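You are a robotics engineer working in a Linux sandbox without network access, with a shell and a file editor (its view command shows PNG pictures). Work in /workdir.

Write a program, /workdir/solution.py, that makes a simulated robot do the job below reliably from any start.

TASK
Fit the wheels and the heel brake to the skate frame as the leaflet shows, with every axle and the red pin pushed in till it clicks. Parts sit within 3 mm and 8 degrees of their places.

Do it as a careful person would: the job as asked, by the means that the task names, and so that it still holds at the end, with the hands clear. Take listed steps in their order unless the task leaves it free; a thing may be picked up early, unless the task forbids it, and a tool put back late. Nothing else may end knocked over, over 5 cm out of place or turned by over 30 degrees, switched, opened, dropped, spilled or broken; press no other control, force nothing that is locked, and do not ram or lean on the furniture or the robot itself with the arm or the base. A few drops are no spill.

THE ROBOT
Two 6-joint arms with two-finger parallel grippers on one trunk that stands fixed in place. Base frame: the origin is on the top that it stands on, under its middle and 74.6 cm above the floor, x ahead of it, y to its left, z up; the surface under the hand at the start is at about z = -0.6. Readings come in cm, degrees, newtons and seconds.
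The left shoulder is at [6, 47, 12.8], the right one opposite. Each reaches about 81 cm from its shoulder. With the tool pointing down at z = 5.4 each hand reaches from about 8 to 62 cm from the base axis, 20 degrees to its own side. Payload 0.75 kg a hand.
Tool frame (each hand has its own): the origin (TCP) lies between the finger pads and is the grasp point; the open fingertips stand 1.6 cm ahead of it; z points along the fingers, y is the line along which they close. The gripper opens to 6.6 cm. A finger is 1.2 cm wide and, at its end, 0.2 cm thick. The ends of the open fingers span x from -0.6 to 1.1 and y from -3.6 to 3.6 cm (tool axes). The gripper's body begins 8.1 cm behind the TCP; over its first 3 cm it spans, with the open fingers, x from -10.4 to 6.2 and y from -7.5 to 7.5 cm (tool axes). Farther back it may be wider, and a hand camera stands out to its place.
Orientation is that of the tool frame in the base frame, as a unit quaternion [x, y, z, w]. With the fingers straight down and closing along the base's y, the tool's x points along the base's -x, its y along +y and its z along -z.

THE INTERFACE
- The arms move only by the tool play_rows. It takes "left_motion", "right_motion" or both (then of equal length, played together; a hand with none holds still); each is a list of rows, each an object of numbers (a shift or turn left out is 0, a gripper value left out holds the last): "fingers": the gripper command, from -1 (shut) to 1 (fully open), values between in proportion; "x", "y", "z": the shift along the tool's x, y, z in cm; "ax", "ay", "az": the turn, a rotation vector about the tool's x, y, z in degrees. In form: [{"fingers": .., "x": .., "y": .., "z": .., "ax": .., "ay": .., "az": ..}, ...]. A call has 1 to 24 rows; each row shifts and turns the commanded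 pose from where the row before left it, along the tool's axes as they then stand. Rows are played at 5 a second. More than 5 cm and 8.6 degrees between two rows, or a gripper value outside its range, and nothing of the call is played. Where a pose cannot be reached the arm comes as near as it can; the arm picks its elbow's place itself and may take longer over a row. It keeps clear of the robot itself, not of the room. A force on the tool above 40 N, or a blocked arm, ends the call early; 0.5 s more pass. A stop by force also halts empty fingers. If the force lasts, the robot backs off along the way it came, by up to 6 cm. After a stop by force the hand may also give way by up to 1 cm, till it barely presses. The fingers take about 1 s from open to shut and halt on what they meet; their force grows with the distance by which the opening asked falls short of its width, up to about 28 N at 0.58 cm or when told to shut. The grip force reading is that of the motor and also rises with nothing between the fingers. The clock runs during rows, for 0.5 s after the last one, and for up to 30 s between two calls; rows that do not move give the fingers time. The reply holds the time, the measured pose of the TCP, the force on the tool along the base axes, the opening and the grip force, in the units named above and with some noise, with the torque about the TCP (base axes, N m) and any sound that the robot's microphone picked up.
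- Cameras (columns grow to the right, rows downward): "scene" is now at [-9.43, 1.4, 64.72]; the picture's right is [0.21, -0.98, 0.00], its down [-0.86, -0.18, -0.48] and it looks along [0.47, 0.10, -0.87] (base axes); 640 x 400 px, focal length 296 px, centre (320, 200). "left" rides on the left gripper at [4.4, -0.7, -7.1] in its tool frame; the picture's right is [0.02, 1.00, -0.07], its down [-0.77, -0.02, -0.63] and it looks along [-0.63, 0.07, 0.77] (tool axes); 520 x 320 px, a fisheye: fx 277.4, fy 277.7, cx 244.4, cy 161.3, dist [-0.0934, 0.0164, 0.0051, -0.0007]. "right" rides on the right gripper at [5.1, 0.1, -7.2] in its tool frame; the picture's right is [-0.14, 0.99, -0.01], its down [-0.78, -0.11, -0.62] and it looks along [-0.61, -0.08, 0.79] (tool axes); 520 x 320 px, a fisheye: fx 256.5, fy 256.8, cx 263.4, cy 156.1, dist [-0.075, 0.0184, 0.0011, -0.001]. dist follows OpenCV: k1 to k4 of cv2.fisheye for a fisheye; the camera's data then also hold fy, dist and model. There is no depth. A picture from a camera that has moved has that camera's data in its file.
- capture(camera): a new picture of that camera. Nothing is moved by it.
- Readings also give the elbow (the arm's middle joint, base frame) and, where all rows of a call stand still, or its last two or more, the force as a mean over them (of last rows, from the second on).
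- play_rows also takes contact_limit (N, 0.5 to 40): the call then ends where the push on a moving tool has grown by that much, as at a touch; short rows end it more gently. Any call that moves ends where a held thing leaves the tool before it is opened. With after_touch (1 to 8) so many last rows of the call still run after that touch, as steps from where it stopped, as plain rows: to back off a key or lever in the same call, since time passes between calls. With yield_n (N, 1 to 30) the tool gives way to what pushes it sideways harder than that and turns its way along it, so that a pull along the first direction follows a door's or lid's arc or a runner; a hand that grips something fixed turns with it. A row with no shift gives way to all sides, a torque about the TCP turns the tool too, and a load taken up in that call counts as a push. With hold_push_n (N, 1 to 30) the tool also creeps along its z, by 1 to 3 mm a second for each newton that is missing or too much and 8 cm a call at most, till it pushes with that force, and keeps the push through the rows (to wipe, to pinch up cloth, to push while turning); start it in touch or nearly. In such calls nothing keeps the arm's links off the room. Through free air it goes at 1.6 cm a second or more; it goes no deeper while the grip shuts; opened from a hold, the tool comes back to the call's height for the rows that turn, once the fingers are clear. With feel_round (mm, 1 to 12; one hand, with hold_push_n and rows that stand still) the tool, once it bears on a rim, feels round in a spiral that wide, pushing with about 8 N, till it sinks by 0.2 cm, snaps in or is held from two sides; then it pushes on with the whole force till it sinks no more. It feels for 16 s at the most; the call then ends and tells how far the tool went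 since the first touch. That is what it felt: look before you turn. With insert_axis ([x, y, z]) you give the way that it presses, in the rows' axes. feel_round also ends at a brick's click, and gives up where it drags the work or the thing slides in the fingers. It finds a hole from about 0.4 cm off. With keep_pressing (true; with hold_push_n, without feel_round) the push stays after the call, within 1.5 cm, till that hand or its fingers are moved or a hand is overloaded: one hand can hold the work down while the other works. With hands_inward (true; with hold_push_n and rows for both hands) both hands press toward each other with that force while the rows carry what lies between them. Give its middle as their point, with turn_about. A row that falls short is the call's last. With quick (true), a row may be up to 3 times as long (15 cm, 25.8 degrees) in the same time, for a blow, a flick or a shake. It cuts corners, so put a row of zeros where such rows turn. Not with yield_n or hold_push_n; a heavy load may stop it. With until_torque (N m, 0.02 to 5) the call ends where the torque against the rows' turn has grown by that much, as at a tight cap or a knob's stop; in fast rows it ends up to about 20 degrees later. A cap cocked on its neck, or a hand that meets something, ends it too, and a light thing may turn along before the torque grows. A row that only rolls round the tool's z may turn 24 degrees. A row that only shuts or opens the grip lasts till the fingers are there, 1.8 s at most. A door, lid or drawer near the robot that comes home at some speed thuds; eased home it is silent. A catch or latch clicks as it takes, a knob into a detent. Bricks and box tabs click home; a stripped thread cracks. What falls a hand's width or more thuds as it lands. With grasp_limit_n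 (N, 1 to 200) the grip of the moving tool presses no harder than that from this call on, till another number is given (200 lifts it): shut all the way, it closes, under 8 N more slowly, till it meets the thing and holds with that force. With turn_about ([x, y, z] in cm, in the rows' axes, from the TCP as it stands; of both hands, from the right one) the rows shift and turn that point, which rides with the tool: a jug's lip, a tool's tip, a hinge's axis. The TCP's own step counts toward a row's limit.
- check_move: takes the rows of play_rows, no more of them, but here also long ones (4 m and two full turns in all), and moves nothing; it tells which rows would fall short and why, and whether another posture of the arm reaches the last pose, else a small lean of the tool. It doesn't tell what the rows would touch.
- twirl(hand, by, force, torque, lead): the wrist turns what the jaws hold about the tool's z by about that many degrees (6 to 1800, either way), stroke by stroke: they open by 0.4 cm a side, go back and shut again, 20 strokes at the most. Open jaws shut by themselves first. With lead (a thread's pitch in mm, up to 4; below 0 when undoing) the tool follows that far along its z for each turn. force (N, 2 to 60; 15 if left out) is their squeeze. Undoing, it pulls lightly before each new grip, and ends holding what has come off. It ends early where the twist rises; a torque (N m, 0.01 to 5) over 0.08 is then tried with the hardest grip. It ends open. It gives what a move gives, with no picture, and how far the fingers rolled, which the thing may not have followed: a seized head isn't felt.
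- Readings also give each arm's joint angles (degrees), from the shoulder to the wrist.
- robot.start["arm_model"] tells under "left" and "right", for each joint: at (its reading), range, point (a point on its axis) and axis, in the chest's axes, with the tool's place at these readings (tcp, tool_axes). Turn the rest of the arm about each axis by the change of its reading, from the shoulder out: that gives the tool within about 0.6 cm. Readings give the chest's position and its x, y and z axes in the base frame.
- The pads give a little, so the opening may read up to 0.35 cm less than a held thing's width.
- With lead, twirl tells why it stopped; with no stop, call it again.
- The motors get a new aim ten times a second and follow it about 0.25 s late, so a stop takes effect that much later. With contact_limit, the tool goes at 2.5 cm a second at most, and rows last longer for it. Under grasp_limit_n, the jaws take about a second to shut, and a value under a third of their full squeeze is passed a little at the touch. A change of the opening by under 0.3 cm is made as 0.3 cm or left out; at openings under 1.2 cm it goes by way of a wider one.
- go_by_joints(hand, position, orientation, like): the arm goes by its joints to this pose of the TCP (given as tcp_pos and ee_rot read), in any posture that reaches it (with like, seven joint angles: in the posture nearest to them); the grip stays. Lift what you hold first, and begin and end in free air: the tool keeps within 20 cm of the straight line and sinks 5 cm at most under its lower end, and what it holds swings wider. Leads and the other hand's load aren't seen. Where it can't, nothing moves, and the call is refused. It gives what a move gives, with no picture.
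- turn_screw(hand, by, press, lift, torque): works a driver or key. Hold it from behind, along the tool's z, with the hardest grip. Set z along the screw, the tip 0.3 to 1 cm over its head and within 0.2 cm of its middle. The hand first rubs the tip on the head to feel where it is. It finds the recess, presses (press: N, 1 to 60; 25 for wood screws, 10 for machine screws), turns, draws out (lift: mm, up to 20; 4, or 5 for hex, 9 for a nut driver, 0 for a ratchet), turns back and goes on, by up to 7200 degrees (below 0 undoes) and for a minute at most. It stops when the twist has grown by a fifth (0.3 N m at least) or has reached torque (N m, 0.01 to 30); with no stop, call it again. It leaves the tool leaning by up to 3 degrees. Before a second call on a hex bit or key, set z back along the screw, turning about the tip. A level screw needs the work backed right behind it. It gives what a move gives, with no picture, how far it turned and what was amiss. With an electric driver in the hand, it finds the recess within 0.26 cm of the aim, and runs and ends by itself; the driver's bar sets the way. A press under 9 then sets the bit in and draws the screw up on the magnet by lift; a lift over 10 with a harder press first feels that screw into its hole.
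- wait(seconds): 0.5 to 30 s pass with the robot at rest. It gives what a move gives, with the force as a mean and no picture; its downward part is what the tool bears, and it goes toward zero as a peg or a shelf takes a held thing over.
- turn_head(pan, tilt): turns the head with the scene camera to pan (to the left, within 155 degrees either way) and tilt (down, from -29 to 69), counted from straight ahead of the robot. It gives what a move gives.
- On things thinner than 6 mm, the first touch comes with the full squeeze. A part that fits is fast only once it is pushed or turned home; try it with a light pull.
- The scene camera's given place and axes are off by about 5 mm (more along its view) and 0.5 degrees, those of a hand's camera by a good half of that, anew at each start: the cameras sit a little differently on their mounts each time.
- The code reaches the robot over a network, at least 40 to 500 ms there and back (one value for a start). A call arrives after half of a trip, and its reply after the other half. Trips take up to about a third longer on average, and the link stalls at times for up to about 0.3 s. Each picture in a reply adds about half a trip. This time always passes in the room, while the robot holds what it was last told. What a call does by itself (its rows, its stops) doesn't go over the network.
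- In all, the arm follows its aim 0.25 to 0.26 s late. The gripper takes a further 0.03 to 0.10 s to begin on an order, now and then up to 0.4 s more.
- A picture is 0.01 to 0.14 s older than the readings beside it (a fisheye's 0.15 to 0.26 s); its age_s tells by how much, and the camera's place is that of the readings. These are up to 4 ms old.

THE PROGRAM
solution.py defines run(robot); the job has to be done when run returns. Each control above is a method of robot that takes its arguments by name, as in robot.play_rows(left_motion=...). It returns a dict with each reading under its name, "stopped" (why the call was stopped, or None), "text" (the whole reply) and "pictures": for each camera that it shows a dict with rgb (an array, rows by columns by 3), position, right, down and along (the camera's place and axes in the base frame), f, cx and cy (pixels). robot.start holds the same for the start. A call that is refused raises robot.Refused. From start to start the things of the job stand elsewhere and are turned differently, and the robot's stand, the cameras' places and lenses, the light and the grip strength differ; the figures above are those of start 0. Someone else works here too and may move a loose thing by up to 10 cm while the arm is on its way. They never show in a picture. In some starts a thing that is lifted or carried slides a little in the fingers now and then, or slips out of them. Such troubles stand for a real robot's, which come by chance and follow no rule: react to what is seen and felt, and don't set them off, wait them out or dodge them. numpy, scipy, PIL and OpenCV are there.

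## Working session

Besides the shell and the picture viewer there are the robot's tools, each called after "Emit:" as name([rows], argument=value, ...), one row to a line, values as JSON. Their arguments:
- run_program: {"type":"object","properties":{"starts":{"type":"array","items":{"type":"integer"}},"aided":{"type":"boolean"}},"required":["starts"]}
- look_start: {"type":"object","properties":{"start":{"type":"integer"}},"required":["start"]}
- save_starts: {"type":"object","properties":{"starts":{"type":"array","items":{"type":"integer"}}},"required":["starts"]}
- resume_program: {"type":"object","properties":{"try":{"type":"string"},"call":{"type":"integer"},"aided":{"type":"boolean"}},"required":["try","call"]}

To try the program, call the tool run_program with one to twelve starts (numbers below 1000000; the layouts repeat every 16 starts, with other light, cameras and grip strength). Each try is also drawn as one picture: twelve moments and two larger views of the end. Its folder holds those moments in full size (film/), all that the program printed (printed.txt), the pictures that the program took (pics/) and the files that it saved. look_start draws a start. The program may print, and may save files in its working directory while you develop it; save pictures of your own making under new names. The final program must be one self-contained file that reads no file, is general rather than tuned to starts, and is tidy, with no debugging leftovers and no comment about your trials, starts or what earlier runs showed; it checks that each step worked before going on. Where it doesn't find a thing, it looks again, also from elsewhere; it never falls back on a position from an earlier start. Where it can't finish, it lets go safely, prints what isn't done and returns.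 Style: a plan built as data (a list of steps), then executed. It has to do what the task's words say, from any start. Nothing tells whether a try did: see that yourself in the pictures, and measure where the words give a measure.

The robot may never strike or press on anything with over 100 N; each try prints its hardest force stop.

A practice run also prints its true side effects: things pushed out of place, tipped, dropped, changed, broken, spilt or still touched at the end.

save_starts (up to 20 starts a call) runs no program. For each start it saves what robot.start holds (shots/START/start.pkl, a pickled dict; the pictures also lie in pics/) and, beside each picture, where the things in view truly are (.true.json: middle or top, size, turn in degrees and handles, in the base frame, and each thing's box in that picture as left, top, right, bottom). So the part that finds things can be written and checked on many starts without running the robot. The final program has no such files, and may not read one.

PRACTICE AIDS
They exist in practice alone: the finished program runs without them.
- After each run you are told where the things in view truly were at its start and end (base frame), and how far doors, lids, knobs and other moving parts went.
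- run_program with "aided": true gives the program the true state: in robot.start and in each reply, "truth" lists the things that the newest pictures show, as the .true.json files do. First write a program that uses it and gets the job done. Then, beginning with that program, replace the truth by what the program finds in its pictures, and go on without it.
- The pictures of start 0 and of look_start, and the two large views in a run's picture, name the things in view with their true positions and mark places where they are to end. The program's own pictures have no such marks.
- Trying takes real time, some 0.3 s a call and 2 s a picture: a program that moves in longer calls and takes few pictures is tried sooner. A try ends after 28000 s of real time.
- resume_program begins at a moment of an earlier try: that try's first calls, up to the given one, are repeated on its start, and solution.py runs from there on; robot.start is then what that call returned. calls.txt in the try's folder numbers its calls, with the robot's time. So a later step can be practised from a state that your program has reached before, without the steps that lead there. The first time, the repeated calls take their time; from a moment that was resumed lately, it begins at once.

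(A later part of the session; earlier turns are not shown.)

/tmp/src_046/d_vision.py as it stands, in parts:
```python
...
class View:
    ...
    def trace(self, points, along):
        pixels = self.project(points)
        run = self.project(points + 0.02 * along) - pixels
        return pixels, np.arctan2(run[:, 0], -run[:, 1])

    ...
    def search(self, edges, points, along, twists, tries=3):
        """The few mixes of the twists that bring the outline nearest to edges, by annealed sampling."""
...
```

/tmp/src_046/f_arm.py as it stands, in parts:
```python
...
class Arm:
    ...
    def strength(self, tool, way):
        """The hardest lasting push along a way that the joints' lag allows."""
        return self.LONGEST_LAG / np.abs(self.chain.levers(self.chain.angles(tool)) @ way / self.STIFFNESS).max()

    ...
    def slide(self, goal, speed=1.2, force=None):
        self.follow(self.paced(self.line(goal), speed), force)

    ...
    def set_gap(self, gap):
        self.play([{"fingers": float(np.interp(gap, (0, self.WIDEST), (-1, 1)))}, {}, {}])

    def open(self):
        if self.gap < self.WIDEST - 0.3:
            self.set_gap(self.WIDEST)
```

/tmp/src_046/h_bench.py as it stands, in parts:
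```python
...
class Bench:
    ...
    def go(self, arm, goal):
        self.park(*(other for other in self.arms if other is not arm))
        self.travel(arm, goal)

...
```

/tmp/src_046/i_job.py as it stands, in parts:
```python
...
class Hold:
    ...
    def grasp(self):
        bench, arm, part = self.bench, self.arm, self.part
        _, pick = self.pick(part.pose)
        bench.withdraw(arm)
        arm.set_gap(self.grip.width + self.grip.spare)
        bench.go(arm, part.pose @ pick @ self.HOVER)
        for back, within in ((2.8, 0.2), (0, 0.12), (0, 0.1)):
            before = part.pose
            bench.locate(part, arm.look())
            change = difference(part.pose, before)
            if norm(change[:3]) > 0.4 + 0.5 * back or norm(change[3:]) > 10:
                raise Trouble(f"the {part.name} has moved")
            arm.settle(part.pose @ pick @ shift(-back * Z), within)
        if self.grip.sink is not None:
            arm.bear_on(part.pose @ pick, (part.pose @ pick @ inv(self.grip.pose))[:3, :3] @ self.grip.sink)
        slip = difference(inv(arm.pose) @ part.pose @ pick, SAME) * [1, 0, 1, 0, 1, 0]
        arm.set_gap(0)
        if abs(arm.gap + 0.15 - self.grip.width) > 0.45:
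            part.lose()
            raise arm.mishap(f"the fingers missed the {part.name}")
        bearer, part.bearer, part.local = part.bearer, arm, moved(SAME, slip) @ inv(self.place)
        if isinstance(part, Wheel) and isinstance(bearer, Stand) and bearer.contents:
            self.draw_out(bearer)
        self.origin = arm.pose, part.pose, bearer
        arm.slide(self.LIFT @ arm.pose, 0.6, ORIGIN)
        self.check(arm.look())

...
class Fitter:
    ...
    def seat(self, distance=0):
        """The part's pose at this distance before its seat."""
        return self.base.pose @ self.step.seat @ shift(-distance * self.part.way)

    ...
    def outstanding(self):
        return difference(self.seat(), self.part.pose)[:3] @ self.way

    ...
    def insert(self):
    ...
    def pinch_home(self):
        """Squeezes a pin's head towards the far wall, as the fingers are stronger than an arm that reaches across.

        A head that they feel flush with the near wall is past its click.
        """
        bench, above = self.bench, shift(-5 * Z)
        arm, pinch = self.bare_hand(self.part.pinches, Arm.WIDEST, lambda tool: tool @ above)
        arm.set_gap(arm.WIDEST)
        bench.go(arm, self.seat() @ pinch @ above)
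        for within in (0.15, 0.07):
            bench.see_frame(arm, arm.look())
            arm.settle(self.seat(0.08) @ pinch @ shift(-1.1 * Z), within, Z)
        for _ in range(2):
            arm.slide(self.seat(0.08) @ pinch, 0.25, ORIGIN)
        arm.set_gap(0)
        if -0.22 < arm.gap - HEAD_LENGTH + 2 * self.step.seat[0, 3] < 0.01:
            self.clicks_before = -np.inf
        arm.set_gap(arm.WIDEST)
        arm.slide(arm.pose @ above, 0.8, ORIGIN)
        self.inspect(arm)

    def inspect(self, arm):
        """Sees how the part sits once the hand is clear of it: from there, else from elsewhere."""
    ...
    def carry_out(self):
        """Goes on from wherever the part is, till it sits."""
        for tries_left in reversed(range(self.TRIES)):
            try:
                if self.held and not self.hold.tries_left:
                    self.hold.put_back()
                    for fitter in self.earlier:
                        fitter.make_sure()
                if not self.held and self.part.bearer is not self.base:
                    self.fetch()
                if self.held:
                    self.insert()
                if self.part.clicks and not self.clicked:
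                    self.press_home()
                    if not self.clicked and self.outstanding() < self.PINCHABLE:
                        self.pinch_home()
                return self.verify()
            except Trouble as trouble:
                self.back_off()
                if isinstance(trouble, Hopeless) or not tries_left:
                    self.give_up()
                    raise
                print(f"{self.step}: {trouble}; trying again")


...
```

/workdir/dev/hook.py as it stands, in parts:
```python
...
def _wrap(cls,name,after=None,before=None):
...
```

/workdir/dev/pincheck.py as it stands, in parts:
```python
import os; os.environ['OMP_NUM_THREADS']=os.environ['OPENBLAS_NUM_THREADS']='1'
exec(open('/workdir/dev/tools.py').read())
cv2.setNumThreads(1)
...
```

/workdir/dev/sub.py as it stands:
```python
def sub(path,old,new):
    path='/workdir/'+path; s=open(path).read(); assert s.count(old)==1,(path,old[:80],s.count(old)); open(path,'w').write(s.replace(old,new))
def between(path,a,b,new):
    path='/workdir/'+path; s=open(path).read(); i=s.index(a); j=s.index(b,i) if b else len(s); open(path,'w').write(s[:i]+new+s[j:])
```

```bash
cd /workdir && cat src/f_arm.py; cat dev/hook.py
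```

```text
# ---------------------------------------------------------------- the arms

class Trouble(Exception):
    """Something did not go as it should."""


class Hopeless(Trouble):
    """Trying again would not help."""


class Link:
    """Passes calls on to the robot, and counts the clicks that it hears."""

    def __init__(self, robot):
        self.robot, self.start, self.clicks = robot, robot.start, 0
        self.arms = [Arm(self, side) for side in ("left", "right")]

    def call(self, control, **arguments):
        try:
            reply = getattr(self.robot, control)(**arguments)
        except self.robot.Refused as refusal:
            raise Trouble(f"the robot refused: {refusal}") from refusal
        self.clicks += any(sound in reply["text"] for sound in ("snap", "click")) - ("pop" in reply["text"])
        return reply

    def view(self, camera):
        return View(self.call("capture", camera=camera)["pictures"][camera])


class Chain:
    """An arm's links. Its angles: waist, upper arm's lean, elbow, forearm roll, wrist bend, wrist roll."""

    AXES = (Z, Y, Y, Z, Y, Z)
    LOWEST = np.array([-125, -50, 20, -140, 16, -168])
    HIGHEST = np.array([125, 78, 158, 140, 121, 168])

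    def __init__(self, model, chest):
        corners = np.array([model["point"][1], model["point"][3], model["point"][5], model["tcp"]])
        self.shoulder = corners[0] + chest
        self.upper, self.fore, self.hand = norm(np.diff(corners, axis=0), axis=1)

    def frames(self, angles):
        """The frame before each joint, and last the tool's."""
        frames = [shift(self.shoulder)]
        for axis, angle, length in zip(self.AXES, angles, (0, self.upper, self.fore, 0, 0, self.hand)):
            frames.append(frames[-1] @ turn(axis * angle) @ shift(Z * length))
        return frames

    def tool(self, angles):
        return self.frames(angles)[-1]

    def twists(self, angles):
        """The hand's twist for a degree of each joint."""
        return np.vstack([leeway(joint, 0, axis) for joint, axis in zip(self.frames(angles), self.AXES)])

    def levers(self, angles):
        """How far the tool point goes for a radian of each joint."""
        slide, spin = np.hsplit(np.degrees(self.twists(angles)), 2)
        return slide + np.cross(spin, self.tool(angles)[:3, 3])

    def dip(self, elbow):
        """The angle from the upper arm down to the wrist, seen from the shoulder; all in radians."""
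        return np.arctan2(self.fore * np.sin(elbow), self.upper + self.fore * np.cos(elbow))

    def angles(self, tool):
        """The angles for a tool pose; beyond its reach the arm points there, stretched."""
        wrist = carry(tool, -self.hand * Z) - self.shoulder
        elbow = np.arccos(np.clip((wrist @ wrist - self.upper ** 2 - self.fore ** 2) / (2 * self.upper * self.fore), -1, 1))
        lean = np.arctan2(norm(wrist[:2]), wrist[2]) - self.dip(elbow)
        waist = heading(wrist)
        rest = (turn(Z * waist) @ turn(Y * np.degrees(lean + elbow))).T @ tool
        wrist_angles = (np.arctan2(rest[1, 2], rest[0, 2]), np.arccos(np.clip(rest[2, 2], -1, 1)),
                        np.arctan2(rest[2, 1], -rest[2, 0]))
        return np.r_[waist, np.degrees([lean, elbow, *wrist_angles])]

    def margin(self, angles):
        """How many degrees are left to the joints' ends; the wrist also has to keep off the waist's axis."""
        _, lean, elbow = np.radians(angles).T[:3]
        outward = np.degrees(lean + self.dip(elbow)).min()
        return min(np.minimum(angles - self.LOWEST, self.HIGHEST - angles).min(), 3 * (outward - 4))

    def standoff(self, angles, gap):
        """How far the hand is from the zone round the arm's own foot, which the robot won't enter."""
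        hand = np.array([(0, side * y, z, radius) for side in (-1, 1)
                         for y, z, radius in ((gap / 2, 0, 3.6), (gap / 2, -4.6, 5.5), (1.9, -14, 10))])
        points = carry(self.tool(angles), hand[:, :3]) - self.shoulder
        beyond = np.maximum([norm(points[:, :2], axis=1) - 9, points[:, 2] + 5.5], 0)
        return (norm(beyond, axis=0) - hand[:, 3]).min()


class Arm:
    """Moves one arm, making up for the offsets, the friction and the softness of its joints."""

    SLACK = np.array([0.25, 0.45, 0.4, 0.22, 0.2, 0.22])
    STIFFNESS = np.array([120, 350, 330, 140, 250, 13])
    CLOSE_ENOUGH = np.array([0.03, 0.03, 0.04, 0.35, 0.35, 0.35])
    WIDEST = 6.6
    LONGEST_LAG = 5.2

    def __init__(self, link, side):
        self.link, self.side = link, side
        self.chain = Chain(link.start["arm_model"][side], link.start["chest position"])
        self.home = np.array([12 if side == "left" else 2, -18, 102, 0, 96, 0])
        self.offsets, self.sag, self.push = np.zeros((3, 6))
        self.slack, self.mishaps = self.SLACK, []
        self.command = self.note(link.start)
        self.bracket = self.mount = inv(self.command) @ camera_pose(link.start["pictures"][side])

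    @property
    def angles(self):
        return self.read + self.offsets

    @property
    def pose(self):
        return self.chain.tool(self.angles)

    @property
    def parked(self):
        return np.abs(self.angles - self.home).max() < 10

    @property
    def pressed(self):
        return norm(self.force) > 18

    def balls(self, angles, gap):
        """Middles and radii of balls that stand for the hand and the forearm."""
        frames = self.chain.frames(angles)
        hand = [(x, side * (gap / 2 + y), 1.68 - back, 0) for side in (-1, 1) for back in (0, 0.7, 1.5, 2.5, 4, 5.7)
                for x in (-0.21 - 0.37 * back, 0.79 + 0.21 * back) for y in (0.1 * back, 0.19 + 0.44 * back)]
        hand += [(-0.5, y, -10, 2.7) for y in (-5.4, -2.7, 0, 2.7, 5.4)]
        hand = np.array(hand + [(0, 0, -14, 4), (-8, 0, -10.5, 2.8), (-5, 0, -13, 2.5), (*self.mount[:3, 3], 2)])
        forearm = np.linspace(frames[2][:3, 3], frames[3][:3, 3], 5)
        return np.vstack([carry(frames[-1], hand[:, :3]), forearm]), np.r_[hand[:, 3], [4] * 5]

    def strength(self, tool, way):
        """The hardest lasting push along a way that the joints' lag allows."""
        return self.LONGEST_LAG / np.abs(self.chain.levers(self.chain.angles(tool)) @ way / self.STIFFNESS).max()

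    def note(self, reply):
        tool = pose(Rotation.from_quat(reply[self.side + "_ee_rot"]).as_matrix(), reply[self.side + "_tcp_pos"])
        self.read = self.chain.angles(tool)
        self.gap, self.force = reply[self.side + "_finger_gap"], np.array(reply[self.side + "_force"])
        return tool

    def look(self):
        view = self.link.view(self.side)
        self.read = self.chain.angles(view.pose @ inv(self.bracket))
        view.arm, view.pose = self, self.pose @ self.mount
        return view

    def play(self, rows, **options):
        reply = self.link.call("play_rows", **{self.side + "_motion": rows}, **options)
        self.note(reply)
        if reply["stopped"] or "as far as" in reply["text"] or "now the measured" in reply["text"]:
            for arm in self.link.arms if reply["stopped"] else [self]:
                arm.command, arm.push = arm.note(reply), np.zeros(6)
            raise self.mishap(reply["stopped"] or f"the {self.side} arm fell short")

    def mishap(self, what):
        """A trouble that makes the present posture less liked."""
        self.mishaps.append(self.angles)
        return Trouble(what.split(" (the readings")[0])

    def order(self, postures, **options):
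        """Plays one row for each set of joint angles."""
        command, rows = self.command, []
        for angles in postures:
            step = difference(inv(command) @ self.chain.tool(angles), SAME).round(2)
            command = command @ moved(SAME, step)
            rows.append(dict(zip(("x", "y", "z", "ax", "ay", "az"), step.tolist())))
        self.play(rows, **options)
        self.command = command

    def send(self, path):
        """Commands a series of joint angles, and gives the arm time to come to rest."""
        postures = []
        for before, after in zip([self.chain.angles(self.command), *path], path):
            step = difference(self.chain.tool(after), self.chain.tool(before))
            pieces = int(max(norm(step[:3]) / 4.4, norm(step[3:]) / 7.8)) + 1
            postures.extend(np.linspace(before, after, pieces + 1)[1:])
        postures += [path[-1]] * 2
        for first in range(0, len(postures), 24):
            self.order(postures[first:first + 24])

    def surge(self, way, extra):
        """Adds to the push for a moment; for more than the motors can add, it takes a short run-up."""
        steady, give = self.chain.angles(self.command), self.chain.levers(self.angles) @ way / self.STIFFNESS
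        run_up = [steady - self.push - (extra - 3) * give] * 3 if extra > 6.5 else []
        self.order(run_up + [steady + min(extra, 5.5) * give] * 2 + [steady] * 3, quick=True)

    def looseness(self, angles):
        """The joints' sag and slack in a posture; at the shoulder both grow with the reach."""
        reach = norm((self.chain.frames(angles)[3][:3, 3] - self.chain.shoulder)[:2])
        more = np.array([0, reach / 30 - 1, 0, 0, 0, 0])
        return self.sag - 0.85 * more, self.slack * (1 + more)

    def follow(self, path, force=None):
        """Leads each joint by what its friction takes, and by what a push with that force takes.

        With no force given the hand is in free air, and where it comes to rest tells the joints' sag and slack.
        """
        push = np.zeros(6) if force is None else self.chain.levers(path[-1]) @ force / self.STIFFNESS
        pushes = np.linspace(self.push, push, int(np.abs(push - self.push).max() / 0.8) + 2)[1:]
        path = [*path] + [path[-1]] * (len(pushes) - len(path))
        sag, slack = self.looseness(self.angles)
        lead = np.clip(self.chain.angles(self.command) - self.push - self.read - sag, -slack, slack)
        way, orders = np.zeros(6), []
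        for row, (before, after) in enumerate(zip([self.angles, *path], path)):
            way = np.where(np.abs(after - before) > 1e-6, np.sign(after - before), way)
            sag, slack = self.looseness(after)
            lead = np.where(way, way * slack, 0.7 * lead)
            orders.append(after - self.offsets + sag + lead + pushes[min(row, len(pushes) - 1)])
        self.push = push
        far = np.abs(path[-1] - self.angles).max() > 5
        self.send(orders)
        if force is None and not self.pressed:
            miss = np.clip(path[-1] - self.angles, -0.8, 0.8) * np.abs(way)
            self.sag = self.sag + (0.75 if far else 0.5) * miss
            self.slack = np.clip(self.slack + (0.05 if far else 0.2) * miss * way, 0.4 * self.SLACK, 2.5 * self.SLACK)

    def paced(self, corners, speed):
        """Joint angles row by row along a path, easing in and out."""
        corners = np.array(corners)
        marks = np.r_[0, np.cumsum(self.lengths(corners) + 1e-9)]
        strides = np.array([0.1])
        while strides.sum() < marks[-1]:
            rows = np.arange(len(strides) + 1)
            strides = np.minimum(np.minimum(0.8 * (rows + 1), 0.1 * (rows[::-1] + 1) ** 2), speed)
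        places = np.cumsum(strides) * marks[-1] / strides.sum()
        return np.transpose([np.interp(places, marks, joint) for joint in corners.T])

    def lengths(self, path):
        """How long each piece of a path is, turns counted in."""
        tools = [self.chain.tool(angles) for angles in path]
        steps = np.array([difference(after, before) for before, after in zip(tools, tools[1:])])
        return np.max([norm(steps[:, :3], axis=1), 0.55 * norm(steps[:, 3:], axis=1),
                       0.4 * np.abs(np.diff(path, axis=0)).max(axis=1)], axis=0)

    def line(self, goal):
        """The joint angles along a straight way; joints that are as good as there stay put."""
        tool = self.pose
        step = difference(goal, tool)
        parts = np.linspace(0, 1, int(norm(step[:3])) + 2)
        path = np.array([self.chain.angles(moved(tool, part * step)) for part in parts])
        if min(map(self.chain.margin, path)) < min(-3, self.chain.margin(path[0]) - 0.5):
            raise Trouble(f"the {self.side} arm doesn't reach that far")
        if norm(step[:3]) > 0.6:
            return path
        change, levers = path[-1] - path[0], self.chain.levers(path[-1])
        spared = change[3:] * (np.abs(change) < self.CLOSE_ENOUGH)[3:]
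        change += np.r_[np.linalg.solve(levers[:3].T, spared @ levers[3:]), -spared]
        return [path[0], path[0] + change * (np.abs(change) >= self.CLOSE_ENOUGH)]

    def slide(self, goal, speed=1.2, force=None):
        self.follow(self.paced(self.line(goal), speed), force)

    def settle(self, goal, within, loose=ORIGIN):
        """Goes to a pose in free air and corrects till it is there; a miss along `loose` counts less."""
        for attempt in range(7):
            miss, askew = np.split(difference(goal, self.pose), 2)
            if max(norm(miss - 0.6 * (miss @ loose) * loose), norm(askew) / 10) < within + 0.008 * attempt:
                return
            self.slide(goal)
            if self.pressed:
                return

    def bear_on(self, start, way):
        """Goes on from a pose by small steps till the tool rests on something."""
        for depth in (0.25, 0.4, 0.55, 0.75, 1.0):
            goal = shift(depth * way) @ start
            self.slide(goal, 0.2, ORIGIN)
            if difference(goal, self.pose)[:3] @ way > 0.4 or self.force @ way < -8:
                return

    def set_gap(self, gap):
        self.play([{"fingers": float(np.interp(gap, (0, self.WIDEST), (-1, 1)))}, {}, {}])

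    def open(self):
        if self.gap < self.WIDEST - 0.3:
            self.set_gap(self.WIDEST)




# ======== dev only: tracing
import pickle as _pk, time as _tm, sys as _sys, os as _os, traceback as _tb
np.set_printoptions(precision=2,suppress=True,linewidth=200)
_S=dict(n=0,truth=[],bench=None,t=0,depth=0,pic=0,F={},step=-1,fitter=None); _FITS=[]; _SIGHT=[]; _OUT=open('trace.txt','w')
_START=int(_os.getcwd().split('start')[-1].split('_')[0]) if 'start' in _os.getcwd() else 0
_DROPS={}; _RND=np.random.default_rng(_START)
def _f(v): return ' '.join('%.2f'%x for x in np.ravel(v))
def _tr(*a): print('%4d'%_S['n'],' '*_S['depth'],*a,file=_OUT,flush=True)
def _plain(sh): return sh.samples,[(s.corners,s.planes,s.colours) for s in sh.solids]
class _Robot:
    def __init__(s,r): s._r=r; s.start=r.start; s.Refused=r.Refused
    def __getattr__(s,name):
        def call(**kw):
            try: r=getattr(s._r,name)(**kw)
            except Exception as e: _tr('REFUSED',name,e); raise
            _S['n']+=1; _S['t']=r.get('time_s',_S['t'])
            if name=='capture': _S['truth']=r.get('truth',[]); _S['pic']+=1
            if 'left_force' in r: _S['F']={h:r.get(h+'_mean force',r[h+'_force']) for h in('left','right')}; _S['G']={h:r[h+'_gripper_force'] for h in('left','right')}
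            odd=[l for l in r['text'].split('\n') if not l.startswith(('time_s','left_','right_','chest','head pan','left joints','right joints','truth','stops so far'))]
            if odd and (name!='capture' or 'heard' in r['text']) and odd!=['every row is in reach']: _tr('  !!',' | '.join(odd)[:400])
            return r
        return call
def _true(part,frame=None):
    frame=part.pose if frame is None else frame; c=carry(frame,part.shape.middle)
    T=[t for t in _S['truth'] if t['name']==part.name]
    if not T or not _S['bench'].frame.found: return ''
    t=min(T,key=lambda t:norm(c-t['centre'])); F=_S['bench'].frame.pose
    return 'est-true %s yaw %.1f tilt %s/%.0f'%(_f((c-t['centre'])@F[:3,:3]),(heading(frame[:,0])-t['yaw'])%180-90,t['tilt'],angle_between(frame[:3,0],Z))
def _wrap(cls,name,after=None,before=None):
    f=getattr(cls,name,None)
    if f is None: return
    bound=hasattr(f,'__func__'); f=f.__func__ if bound else f
    def g(s,*a,**k):
        if before: _tr(name,before(s,*a,**k))
        _S['depth']+=1
        try: r=f(s,*a,**k)
        except Trouble as e:
            if not hasattr(e,'told'): e.told=1; _tr('TROUBLE',str(e)[:150])
            raise
        finally: _S['depth']-=1
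        if after:
            t=after(s,r,*a,**k)
            if t: _tr(name+':',t)
        return r
    setattr(cls,name,classmethod(g) if bound else g)
_fit=View.fit
def _fit2(s,shape,guess,twists,screen=Shape(),**k):
    r=_fit(s,shape,guess,twists,screen,**k); who=_sys._getframe(1).f_code.co_name
    if who!='judge':
        _FITS.append(dict(pic=_S['pic'],who=who,cam=s.pose,shape=_plain(shape),guess=guess,twists=twists,screen=_plain(screen.bulk()),pose=r.pose,share=r.share))
        _tr('fit#%d'%(len(_FITS)-1),who,'share %.2f seen %d mix %.1f'%(r.share,r.seen,norm(r.mix) if r.mix is not None else -1),'col %.2f'%s.coloured(shape,r.pose,screen) if who=='refit' else '')
    return r
View.fit=_fit2
def _state(h):
    s=_S['fitter']; d=difference(inv(s.seat())@h.part.pose,SAME); e=difference(h.part.local@h.place@shift(FINGERTIP),shift(FINGERTIP))
    return 'at %s | hand %s gap %.2f %s'%(_f(d),_f(e),h.arm.gap,_true(h.part))
def _sight(lo,r):
    s,t,v=_S['bench'],lo.thing,lo.view
    _FITS.append(dict(pic=_S['pic'],who='sight '+t.name,cam=v.pose,shape=_plain(t.whole()),screen=_plain(s.screen(t).bulk()),pose=r[0][1] if r else SAME,share=r[0][0] if r else 0,truth=_S['truth'],fallen=t.fallen,index=s.things.index(t),
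        world=[(x.pose if x.found else None,s.things.index(x.bearer) if x.bearer in s.things else -1) for x in s.things],arms=[(a.angles,a.gap,a.mount) for a in s.arms]))
    return '#%d %s %s %s'%(len(_FITS)-1,t.name,_f([x[0] for x in r[:4]]),r and 'at %s up %s %s'%(_f(r[0][1][:3,3]),_f(r[0][1][2,:3]),_true(t,r[0][1])))
_wrap(Arm,'slide',lambda s,r,goal,speed=1,force=None:None if force is None else 'miss %s force %.0f read %s'%(_f(difference(s.pose,goal)[:3]@_S['bench'].frame.pose[:3,:3]),norm(force),s and _S['F'][s.side]))
_wrap(Arm,'surge',lambda s,r,w,f:'+%.0f read %s'%(f,_S['F'][s.side]))
_wrap(Arm,'settle',lambda s,r,goal,*a:'miss %s'%_f(difference(s.pose,goal)))
_wrap(Arm,'set_gap',lambda s,r,g,**k:'%.2f -> %.2f (%.0f N)'%(g,s.gap,_S['G'][s.side]) if g==0 else None)
_wrap(Bench,'travel',lambda s,r,arm,goal,*a:'%s q %s at %s'%(arm.side,arm.angles.round().astype(int),arm.pose[:3,3].round(1)))
_wrap(Lookout,'sightings',_sight)
_wrap(Lookout,'agreed',lambda s,r,*a:'%.2f %s %s'%(r.score,r.flat,_true(s.thing,r.pose)) if r.score>1 else '')
_wrap(Bench,'seek',lambda s,r,t:'%s at %s up %s %s'%(t.name,_f(t.middle),_f(t.pose[2,:3]),_true(t)))
_wrap(Bench,'locate',lambda s,r,t,v,*a:'%s %s %s'%(t.name,_f(t.pose[:3,3]),_true(t)))
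_wrap(Bench,'calibrate',lambda s,r,a:'%s %s frame %s'%(a.side,_f(s.calibration.state[s.calibration.blocks[a][::2]]),_f(s.frame.pose[:3,3])))
_wrap(Fitter,'choose',lambda c,s,*a,**k:'cost %.0f %s %s tilt pick %.0f place %.0f width %.1f to %s up %s'%(s.cost_from(s.part.pose),s.arm.side,s.part.pose[:3,3].round(1),angle_between((s.part.pose@s.pick(s.part.pose)[1])[:3,2],-Z),angle_between((s.target@s.place)[:3,2],-Z),s.grip.width,s.target[:3,3].round(1),s.target[2,:3].round(1)) if s else 'none')
_wrap(Hold,'check',lambda s,r,*a,**k:_state(s))
for _c,_n in [(Fitter,n) for n in ('enter','advance','feel_round','press_home','pinch_home','back_off','give_up','hand_over')]+[(Hold,n) for n in ('grasp','let_go','set_down','draw_out','put_back')]+[(Bench,'seek')]: _wrap(_c,_n,None,lambda s,*a,**k:str([x for x in a if np.isscalar(x)]))
_wrap(Fitter,'push',lambda s,r,arm,home,*a:'left %.2f strength %.0f'%(difference(home,arm.pose)[:3]@s.way,arm.strength(home,s.way)))
_wrap(Fitter,'inspect',lambda s,r,*a,**k:'at %s %s'%(_f(difference(inv(s.seat())@s.part.pose,SAME)),_true(s.part)))
def _begin(s):
    _S['fitter']=s; _S['step']+=1; return '======== %s t=%.0f cpu=%.0f'%(s.step,_S['t'],_tm.process_time())
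_wrap(Fitter,'carry_out',None,_begin)
_follow=Arm.follow
def _follow2(s,path,force=None):
    """practice drops: opens the fingers somewhere along a carry"""
    if _DROPS.get(_S['step'],0)>0 and _S['bench'].load(s) and _sys._getframe(1).f_code.co_name=='travel' and len(path)>6:
        _DROPS[_S['step']]-=1; k=int(_RND.uniform(0.05,0.8)*min(len(path),22)); play=s.play
        def dropping(rows,**o):
            del s.play; rows=rows[:k+5]; rows[k]=dict(rows[k],fingers=1); _tr('FORCED DROP row',k,'of',len(path))
            c=s.command
            for r in rows: c=c@moved(SAME,np.array([r[x] for x in ('x','y','z','ax','ay','az')]))
            play(rows); s.command=c; s.set_gap(0); raise Trouble('forced drop')
        s.play=dropping
    _follow(s,path,force)
Arm.follow=_follow2
_order=Arm.order
def _order2(s,postures,**k):
    try: _order(s,postures,**k)
    except Trouble as e:
        if 'short' in str(e): _tr('ROWS',' '.join(str(np.round(p).astype(int)) for p in postures[:10]),'now',s.read.round())
        raise
Arm.order=_order2
_init=Bench.__init__
def _init2(s,r): _S['bench']=s; _init(s,r)
Bench.__init__=_init2
_run=run
def run(robot):
    try: _run(_Robot(robot))
    except Exception: _tr(_tb.format_exc()); raise
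    finally:
        _pk.dump(_FITS,open('fits.pkl','wb')); _tr('END t=%.0f cpu=%.0f'%(_S['t'],_tm.process_time()))
```

```bash
cd /workdir && P=runs/046_start423/pics; python - <<'E'
import cv2,numpy as np
P='/workdir/runs/046_start423/pics/'
ims=[]
for n in (542,576,579,588,593,611,615,633,637,654,659,677,681,699,703,721,737,754,758,777):
    im=cv2.imread(P+'%d_right.png'%n)[::-1,::-1]
    im=np.ascontiguousarray(im[70:230,170:350]); im=cv2.resize(im,None,fx=1.7,fy=1.7,interpolation=cv2.INTER_CUBIC)
    cv2.putText(im,str(n),(4,14),0,0.5,(0,255,255),1); ims.append(im)
cv2.imwrite('/tmp/a.png',np.vstack([np.hstack(ims[i:i+5]) for i in range(0,20,5)]))
E
```

```text
(no output)
```

View /tmp/a.png

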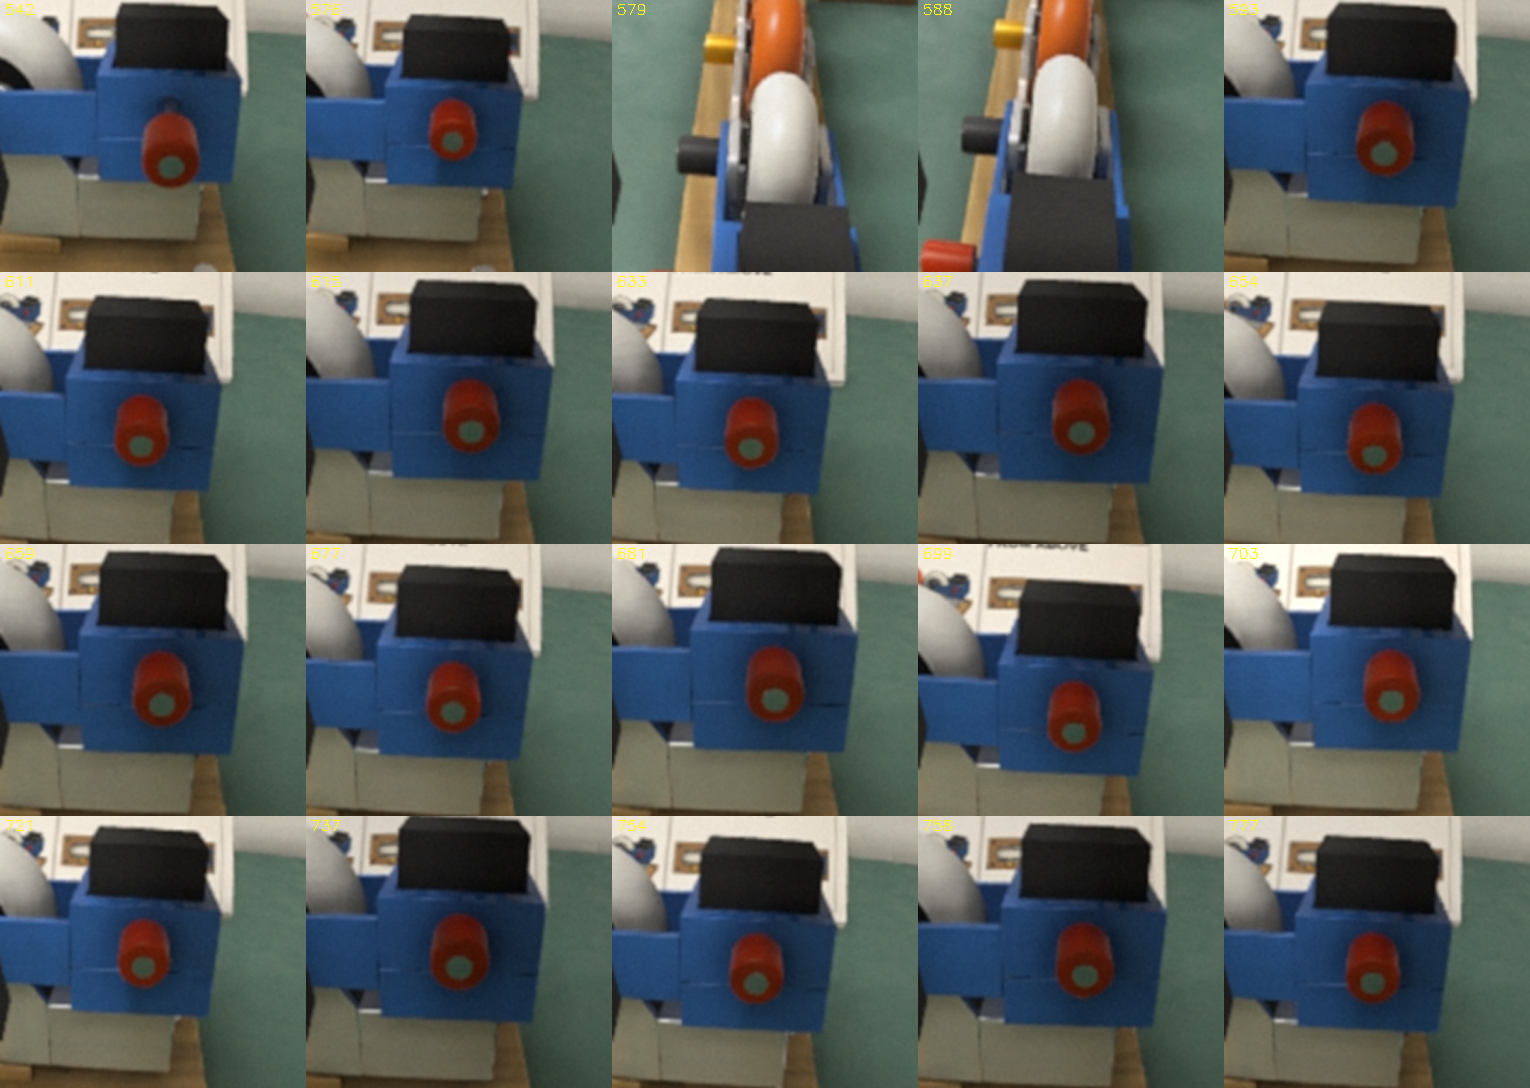

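```bash
cd /workdir && python - <<'E'
import cv2,numpy as np
P='/workdir/runs/046_start423/pics/'
ims=[]
for n in (579,581,588,724,726,733,780,782,788):
    im=cv2.imread(P+'%d_right.png'%n)[::-1,::-1]
    im=np.ascontiguousarray(im[100:320,110:400]); im=cv2.resize(im,None,fx=1.7,fy=1.7,interpolation=cv2.INTER_CUBIC)
    cv2.putText(im,str(n),(4,14),0,0.5,(0,255,255),1); ims.append(im)
cv2.imwrite('/tmp/a.png',np.vstack([np.hstack(ims[i:i+3]) for i in range(0,9,3)]))
E
```

```text
(no output)
```

View /tmp/a.png

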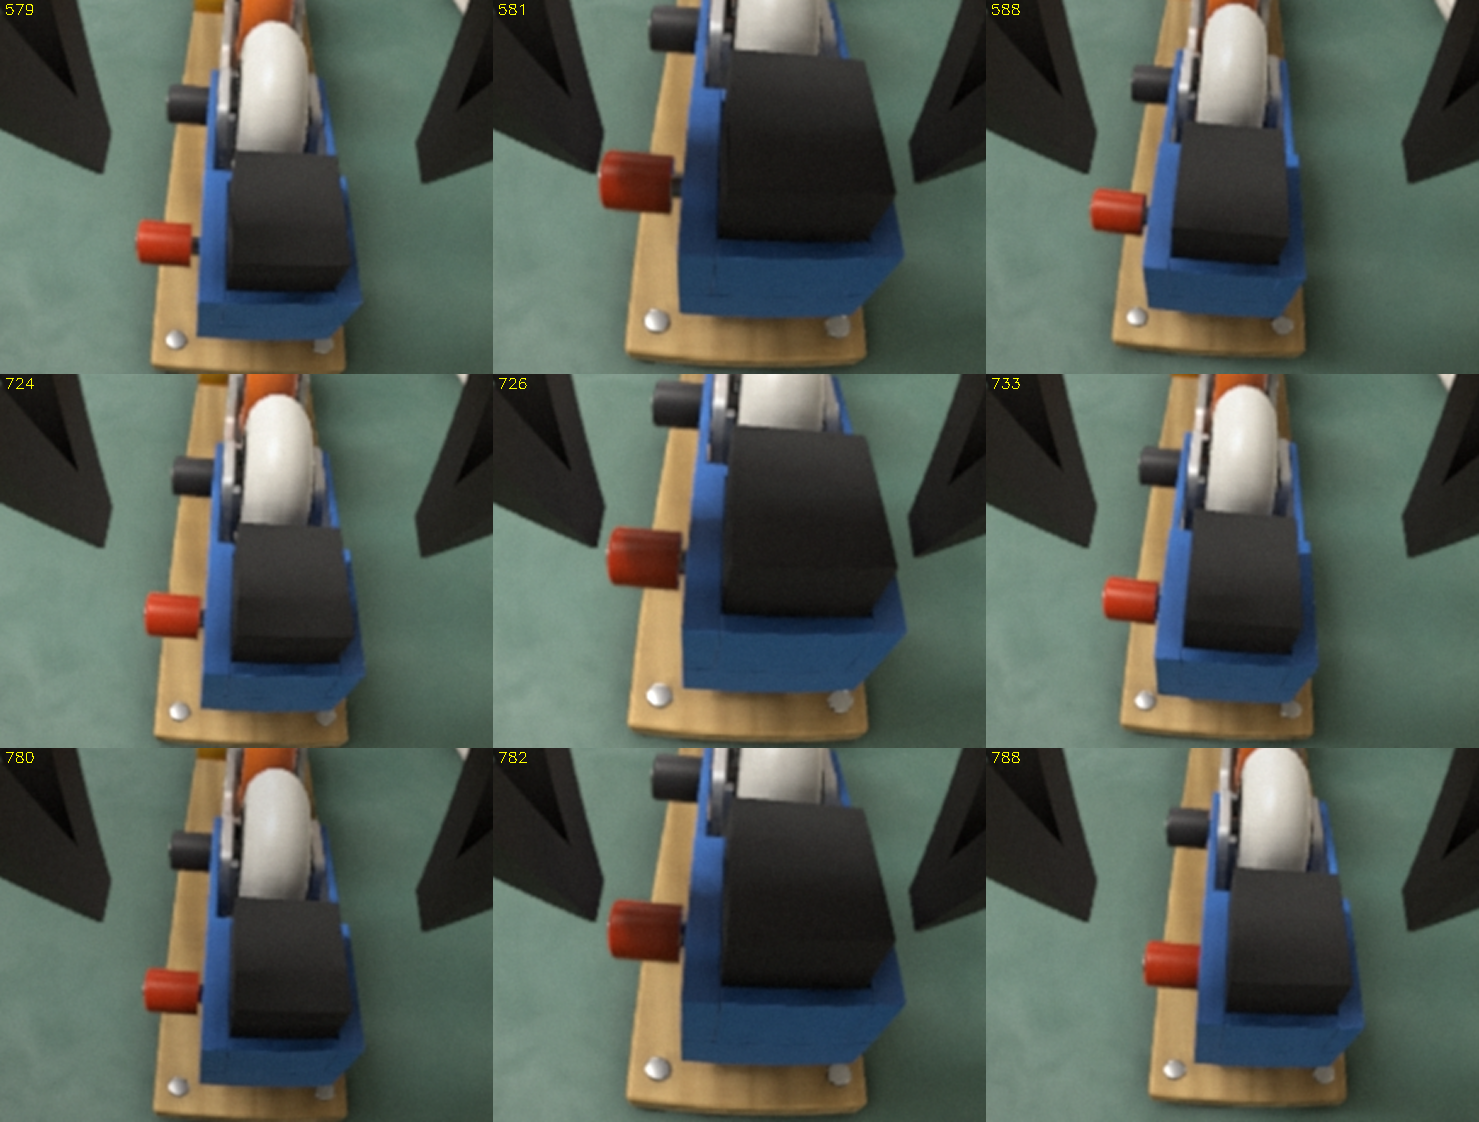

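```bash
cd /workdir && ls dev/x_*.py && cat dev/x_red*.py 2>/dev/null | head -40; python - <<'E'
import glob,re
for f in sorted(glob.glob('/workdir/runs/0[34]*/trace.txt')):
    T=open(f).read()
    for s in re.split(r'======== ',T)[1:]:
        if s.startswith('red pin') and 'pinch_home' in s:
            gaps=[]
            for p in s.split('pinch_home')[1:]:
                m=re.search(r'set_gap: 0.00 -> ([\d.]+) \((\d+) N\)',p); q=p.split('inspect:')[0]
                gaps.append((m and m.groups(), 'snap' in q))
            print(f.split('/')[3], s.count('press_home'), gaps)
E
grep -n "def refit" -A22 src/h_bench.py; grep -n "HOLDER_SIDE\b\|HEAD_LENGTH" src/c_models.py | head
```

```text
dev/x_all.py
dev/x_feel.py
dev/x_joints.py
dev/x_land.py
dev/x_pinch.py
dev/x_press.py
dev/x_probe.py
dev/x_wheels.py
031_start10 6 [(('4.51', '27'), False), (('4.51', '27'), False), (('4.55', '26'), False), (('4.55', '27'), False), (('4.55', '27'), False), (('4.51', '27'), True)]
031_start12 1 [(('4.53', '28'), True)]
031_start35 7 [(('4.54', '33'), False), (('4.52', '33'), False), (('4.52', '33'), False), (('4.52', '33'), False), (('4.52', '33'), False), (('4.51', '32'), False), (('4.52', '33'), False)]
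035_start34 1 [(('6.07', '33'), True)]
262:    def refit(self, thing, view, shifts, turns, guesses=None):
263-        """Corrects a thing's pose by a picture; tells whether it was there."""
264-        screen, shape = self.screen(thing), thing.whole()
265-        fits = [view.fit(shape, guess, leeway(shift(guess[:3, 3]), shifts, turns), screen) for guess in guesses or [thing.pose]]
266-        coloured, fit = max(((view.coloured(shape, fit.pose, screen), fit) for fit in fits),
267-                            key=lambda entry: entry[0] + entry[1].merit)
268-        if fit.share < 0.5 or coloured < np.clip(0.95 - fit.share, 0.12, 0.35):
269-            return False
270-        thing.put(fit.pose)
271-        return True
272-
273-    def locate(self, part, view):
274-        """Corrects a loose part's pose, and its stand's; what isn't there any more counts as lost."""
275-        base = part.unit
276-        tilt = 0.4 if base.lies_flat(self.level) else 4
277-        if not self.refit(base, view, (0.3, 0.3, 0.2), (tilt, tilt, 2.5)):
278-            base.lose()
279-        elif base is not part and not self.refit(part, view, (0.2, 0.2, 0.1), 2):
280-            part.lose()
281-        if not part.found:
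282-            raise Trouble(f"the {part.name} is not where it was")
283-
284-
7:HOLDER_SIDE = 2.3
13:HEAD_LENGTH = 1.6
43:    end = -HEAD_LENGTH
53:    outer, inner, walls = HOLDER_SIDE, 1.55, (POCKET_FLOOR, POCKET_RIM)
```

```bash
cd /workdir && cat dev/x_pinch.py | head -30; python - <<'E'
import sys; sys.path.insert(0,'/workdir/dev')
from sub import sub
p='/workdir/src/i_job.py'
sub(p,'''        A head that they feel flush with the near wall is past its click.
''','''        The arm adds its push if need be. A head that the fingers feel flush with the near wall is past its click.
''')
sub(p,'''        bench.go(arm, self.seat() @ pinch @ above)
        for within in''','''        bench.go(arm, self.seat() @ pinch @ above)
        self.inspect(arm)
        if self.outstanding() > self.PINCHABLE + 0.08:
            return
        for within in''')
sub(p,'''        arm.set_gap(0)
        if -0.22 <''','''        arm.set_gap(0)
        if not self.clicked:
            for force in (min(arm.strength(arm.pose, self.way), 16), 0):
                arm.slide(arm.pose, force=force * self.way)
        if -0.22 <''')
sub(p,'''self.outstanding() < self.PINCHABLE:
                        self.pinch_home()''','''self.outstanding() < 2 * self.PINCHABLE:
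                        self.pinch_home()''')
E
cat > dev/x_red.py <<'E'

# ======== dev only: heel parts only
_plan=make_plan
def make_plan():
    p=_plan(); return [p[0]]+p[7:]
_wrap(Arm,'slide',lambda s,r,goal,speed=1,force=None:'gap %.2f'%s.gap if _sys._getframe(2).f_code.co_name=='pinch_home' else None)
E
dev/build.sh dev/x_red.py
```

```text
Fitter.HARDEST=8Traceback (most recent call last):
  File "<stdin>", line 4, in <module>
  File "/workdir/dev/sub.py", line 2, in sub
    path='/workdir/'+path; s=open(path).read(); assert s.count(old)==1,(path,old[:80],s.count(old)); open(path,'w').write(s.replace(old,new))
                             ~~~~^^^^^^
FileNotFoundError: [Errno 2] No such file or directory: '/workdir//workdir/src/i_job.py'
```

Emit:
run_program(starts=[423,417], aided=true)

```text
start 423: the program ran to its end; ended at 757 s after 325 calls; force stops 0; side effects: none; picture: runs/047_start423/film.png
truly, at the start (base frame, cm): white wheel middle [51.6, 31.7, 4.1], turned 95.0 degrees; orange wheel middle [44.8, 31.0, 4.3], turned 95.0 degrees; orange wheel middle [50.8, 40.8, 4.3], turned 95.0 degrees; white wheel middle [44.0, 40.3, 4.1], turned 95.0 degrees; brake holder middle [40.8, -13.5, 1.8], turned -130.0 degrees; brake pad middle [36.8, -27.4, 1.8], turned -142.0 degrees; gold axle middle [18.4, -13.8, 1.9], turned -127.0 degrees; gold axle middle [16.0, -17.0, 1.9], turned -127.0 degrees; gold axle middle [13.5, -20.2, 1.9], turned -127.0 degrees; black axle middle [11.4, -23.6, 1.9], turned -127.0 degrees; red pin middle [9.0, -26.8, 1.8], turned -127.0 degrees; axle rest middle [13.3, -20.0, 1.0], turned -127.0 degrees; wheel rack middle [47.8, 36.0, 1.2], turned -85.0 degrees; skate leaflet middle [63.0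, 2.9, 13.2], turned -97.0 degrees
truly, at the end (base frame, cm): white wheel middle [33.1, -0.2, 6.5], turned 82.0 degrees; orange wheel middle [44.7, 31.0, 4.3], turned 95.0 degrees; orange wheel middle [50.7, 40.8, 4.3], turned 95.0 degrees; white wheel middle [44.0, 40.3, 4.1], turned 95.0 degrees; brake holder middle [32.5, -4.1, 6.3], turned -98.0 degrees; brake pad middle [32.2, -6.8, 8.0], turned -98.0 degrees; gold axle middle [18.4, -14.0, 1.9], turned -128.0 degrees; gold axle middle [15.9, -17.1, 1.9], turned -128.0 degrees; gold axle middle [13.5, -20.3, 1.9], turned -128.0 degrees; black axle middle [32.4, -0.1, 6.5], turned -98.0 degrees; red pin middle [31.4, -6.6, 7.2], turned -98.0 degrees; wheel rack middle [47.7, 36.0, 1.2], turned -85.0 degrees; axle rest middle [13.3, -20.2, 1.0], turned -127.0 degrees
white wheel into place 4: stopped in row 18 (left hand): the held thing left the tool; the commanded pose is now the measured one; trying again
white wheel into place 4: the white wheel is not where it was; trying again
Done: white wheel into place 4
Done: brake holder onto the heel
Done: black axle through the holder and wheel 4
Done: brake pad into the holder
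Done: red pin through the holder and the pad

start 417: the program ran to its end; ended at 629 s after 289 calls; force stops 0; side effects: none; picture: runs/047_start417/film.png
truly, at the start (base frame, cm): white wheel middle [34.8, 31.4, 3.3], turned 58.0 degrees; orange wheel middle [29.0, 35.0, 3.6], turned 58.0 degrees; orange wheel middle [39.7, 39.2, 3.6], turned -122.0 degrees; white wheel middle [33.9, 42.8, 3.3], turned 58.0 degrees; brake holder middle [36.0, -21.9, 1.0], turned -100.0 degrees; brake pad middle [47.1, -17.1, 1.1], turned -69.0 degrees; gold axle middle [24.4, -21.0, 1.2], turned -118.0 degrees; gold axle middle [22.5, -24.6, 1.2], turned -118.0 degrees; gold axle middle [20.6, -28.1, 1.2], turned -118.0 degrees; black axle middle [19.0, -31.8, 1.2], turned -118.0 degrees; red pin middle [17.2, -35.3, 1.1], turned -118.0 degrees; skate leaflet middle [60.2, 7.9, 12.4], turned -81.0 degrees; axle rest middle [20.4, -28.0, 0.2], turned -118.0 degrees; wheel rack middle [34.4, 37.1, 0.5], turned -122.0 degrees
truly, at the end (base frame, cm): white wheel middle [34.8, 31.4, 3.3], turned 58.0 degrees; orange wheel middle [29.0, 35.0, 3.6], turned 58.0 degrees; orange wheel middle [39.7, 39.2, 3.6], turned -122.0 degrees; white wheel middle [34.2, -3.4, 5.8], turned -99.0 degrees; brake holder middle [33.6, -7.2, 5.6], turned -98.0 degrees; brake pad middle [33.2, -9.9, 7.3], turned -98.0 degrees; gold axle middle [24.2, -21.4, 1.2], turned -118.0 degrees; gold axle middle [22.3, -24.9, 1.2], turned -118.0 degrees; gold axle middle [20.5, -28.5, 1.2], turned -118.0 degrees; black axle middle [33.4, -3.3, 5.8], turned -99.0 degrees; red pin middle [32.5, -9.8, 6.4], turned -97.0 degrees; wheel rack middle [34.4, 37.1, 0.5], turned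 -122.0 degrees; axle rest middle [20.2, -28.3, 0.2], turned -118.0 degrees
Done: white wheel into place 4
Done: brake holder onto the heel
Done: black axle through the holder and wheel 4
Done: brake pad into the holder
Done: red pin through the holder and the pad
```

```bash
cd /workdir && python - <<'E'
import sys; sys.path.insert(0,'/workdir/dev')
from sub import sub
p='src/i_job.py'
sub(p,'''        A head that they feel flush with the near wall is past its click.
''','''        The arm adds its push if need be. A head that the fingers feel flush with the near wall is past its click.
''')
sub(p,'''        bench.go(arm, self.seat() @ pinch @ above)
        for within in''','''        bench.go(arm, self.seat() @ pinch @ above)
        self.inspect(arm)
        if self.outstanding() > self.PINCHABLE + 0.08:
            return
        for within in''')
sub(p,'''        arm.set_gap(0)
        if -0.22 <''','''        arm.set_gap(0)
        if not self.clicked:
            for force in (min(arm.strength(arm.pose, self.way), 16), 0):
                arm.slide(arm.pose, force=force * self.way)
        if -0.22 <''')
sub(p,'''self.outstanding() < self.PINCHABLE:
                        self.pinch_home()''','''self.outstanding() < 2 * self.PINCHABLE:
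                        self.pinch_home()''')
E
awk '/======== red pin/{f=1} f' runs/047_start423/trace.txt | awk '/let_go/{f=1} f' | egrep -v 'fit#|agreed|settle' | cut -c1-150 | tail -n 62
```

```text
 282   let_go []
 284     slide: miss -0.07 0.13 -0.05 force 0 read [1.15, 0.6, -3.5]
 285     slide: miss -0.14 0.11 -0.13 force 0 read [-0.17, -0.36, -4.14]
 287   inspect: at -2.25 0.02 -0.11 0.01 -0.25 -0.38 est-true -0.15 0.45 0.05 yaw 0.0 tilt 91/90
 287   press_home []
 288    travel: right q [ 80  33  81 -32  68 101] at [23.6 -4.9  8.6]
 290    set_gap: 0.00 -> 0.00 (21 N)
 294      slide: miss -0.08 -0.04 -0.01 force 0 read [-1.86, -5.39, -0.5]
 295      slide: miss -0.42 0.02 -0.01 force 0 read [-3.39, -6.9, -0.04]
 296      slide: miss -0.45 0.08 0.03 force 2 read [-5.88, -5.89, -0.54]
 297      slide: miss -0.22 0.10 0.05 force 5 read [-6.94, -3.2, 0.33]
 298      slide: miss -0.24 0.08 0.04 force 7 read [-10.07, -1.44, 0.22]
 299      slide: miss -0.22 0.06 -0.03 force 10 read [-12.36, -2.06, 1.03]
 300      slide: miss -0.21 0.04 -0.03 force 12 read [-14.13, 0.02, 0.69]
 301      slide: miss -0.20 0.06 -0.01 force 14 read [-15.83, 2.59, -0.1]
 302      slide: miss -0.25 0.05 -0.01 force 14 read [-15.66, -0.13, 1.24]
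 303     surge: +3 read [-16.19, 2.64, 2.33]
 304      slide: miss -0.24 0.03 -0.05 force 14 read [-14.25, 8.64, -1.21]
 305     surge: +6 read [-17.25, 3.22, -1.8]
 306      slide: miss -0.26 0.02 0.08 force 14 read [-18.28, -5.05, -0.04]
 307     surge: +8 read [-17.95, -2.64, 0.04]
 308      slide: miss -0.25 0.23 0.05 force 14 read [-14.61, 9.53, -1.28]
 309     surge: +11 read [-14.89, 7.9, -0.9]
 310      slide: miss -0.25 -0.03 -0.17 force 14 read [-17.28, -4.4, 0.18]
 311     surge: +11 read [-17.15, -4.42, -0.2]
 312      slide: miss -0.25 0.06 0.10 force 14 read [-18.18, -6.09, -0.59]
 313     surge: +11 read [-18.02, -1.42, 0.44]
 314      slide: miss -0.23 0.30 0.14 force 14 read [-13.64, 11.32, -0.02]
 315     surge: +11 read [-14.61, 5.95, -1.01]
 316      slide: miss -0.24 0.17 0.23 force 14 read [-15.29, 3.87, 2.93]
 317     surge: +11 read [-15.66, 3.67, 2.09]
 318      slide: miss -0.24 -0.05 0.06 force 14 read [-18.45, -5.93, -0.01]
 319        !! heard: snap
 319     surge: +11 read [-17.69, -4.2, -0.41]
 320      slide: miss -0.07 -0.08 -0.02 force 0 read [-1.77, -4.07, -1.85]
 320    push: left 0.13 strength 14
 321     slide: miss 0.07 -0.10 -0.10 force 0 read [0.59, 0.23, 0.69]
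 322      slide: miss -0.00 -0.09 -0.06 force 0 read [0.54, -0.82, -4.3]
 324    inspect: at -0.21 -0.08 -0.07 0.00 -0.55 0.51 est-true -0.24 0.35 0.00 yaw -0.1 tilt 90/90
 325  travel: right q [  2 -18 101   0  96   1] at [ 26.5 -46.1  25.4]
 325  END t=757 cpu=114
```

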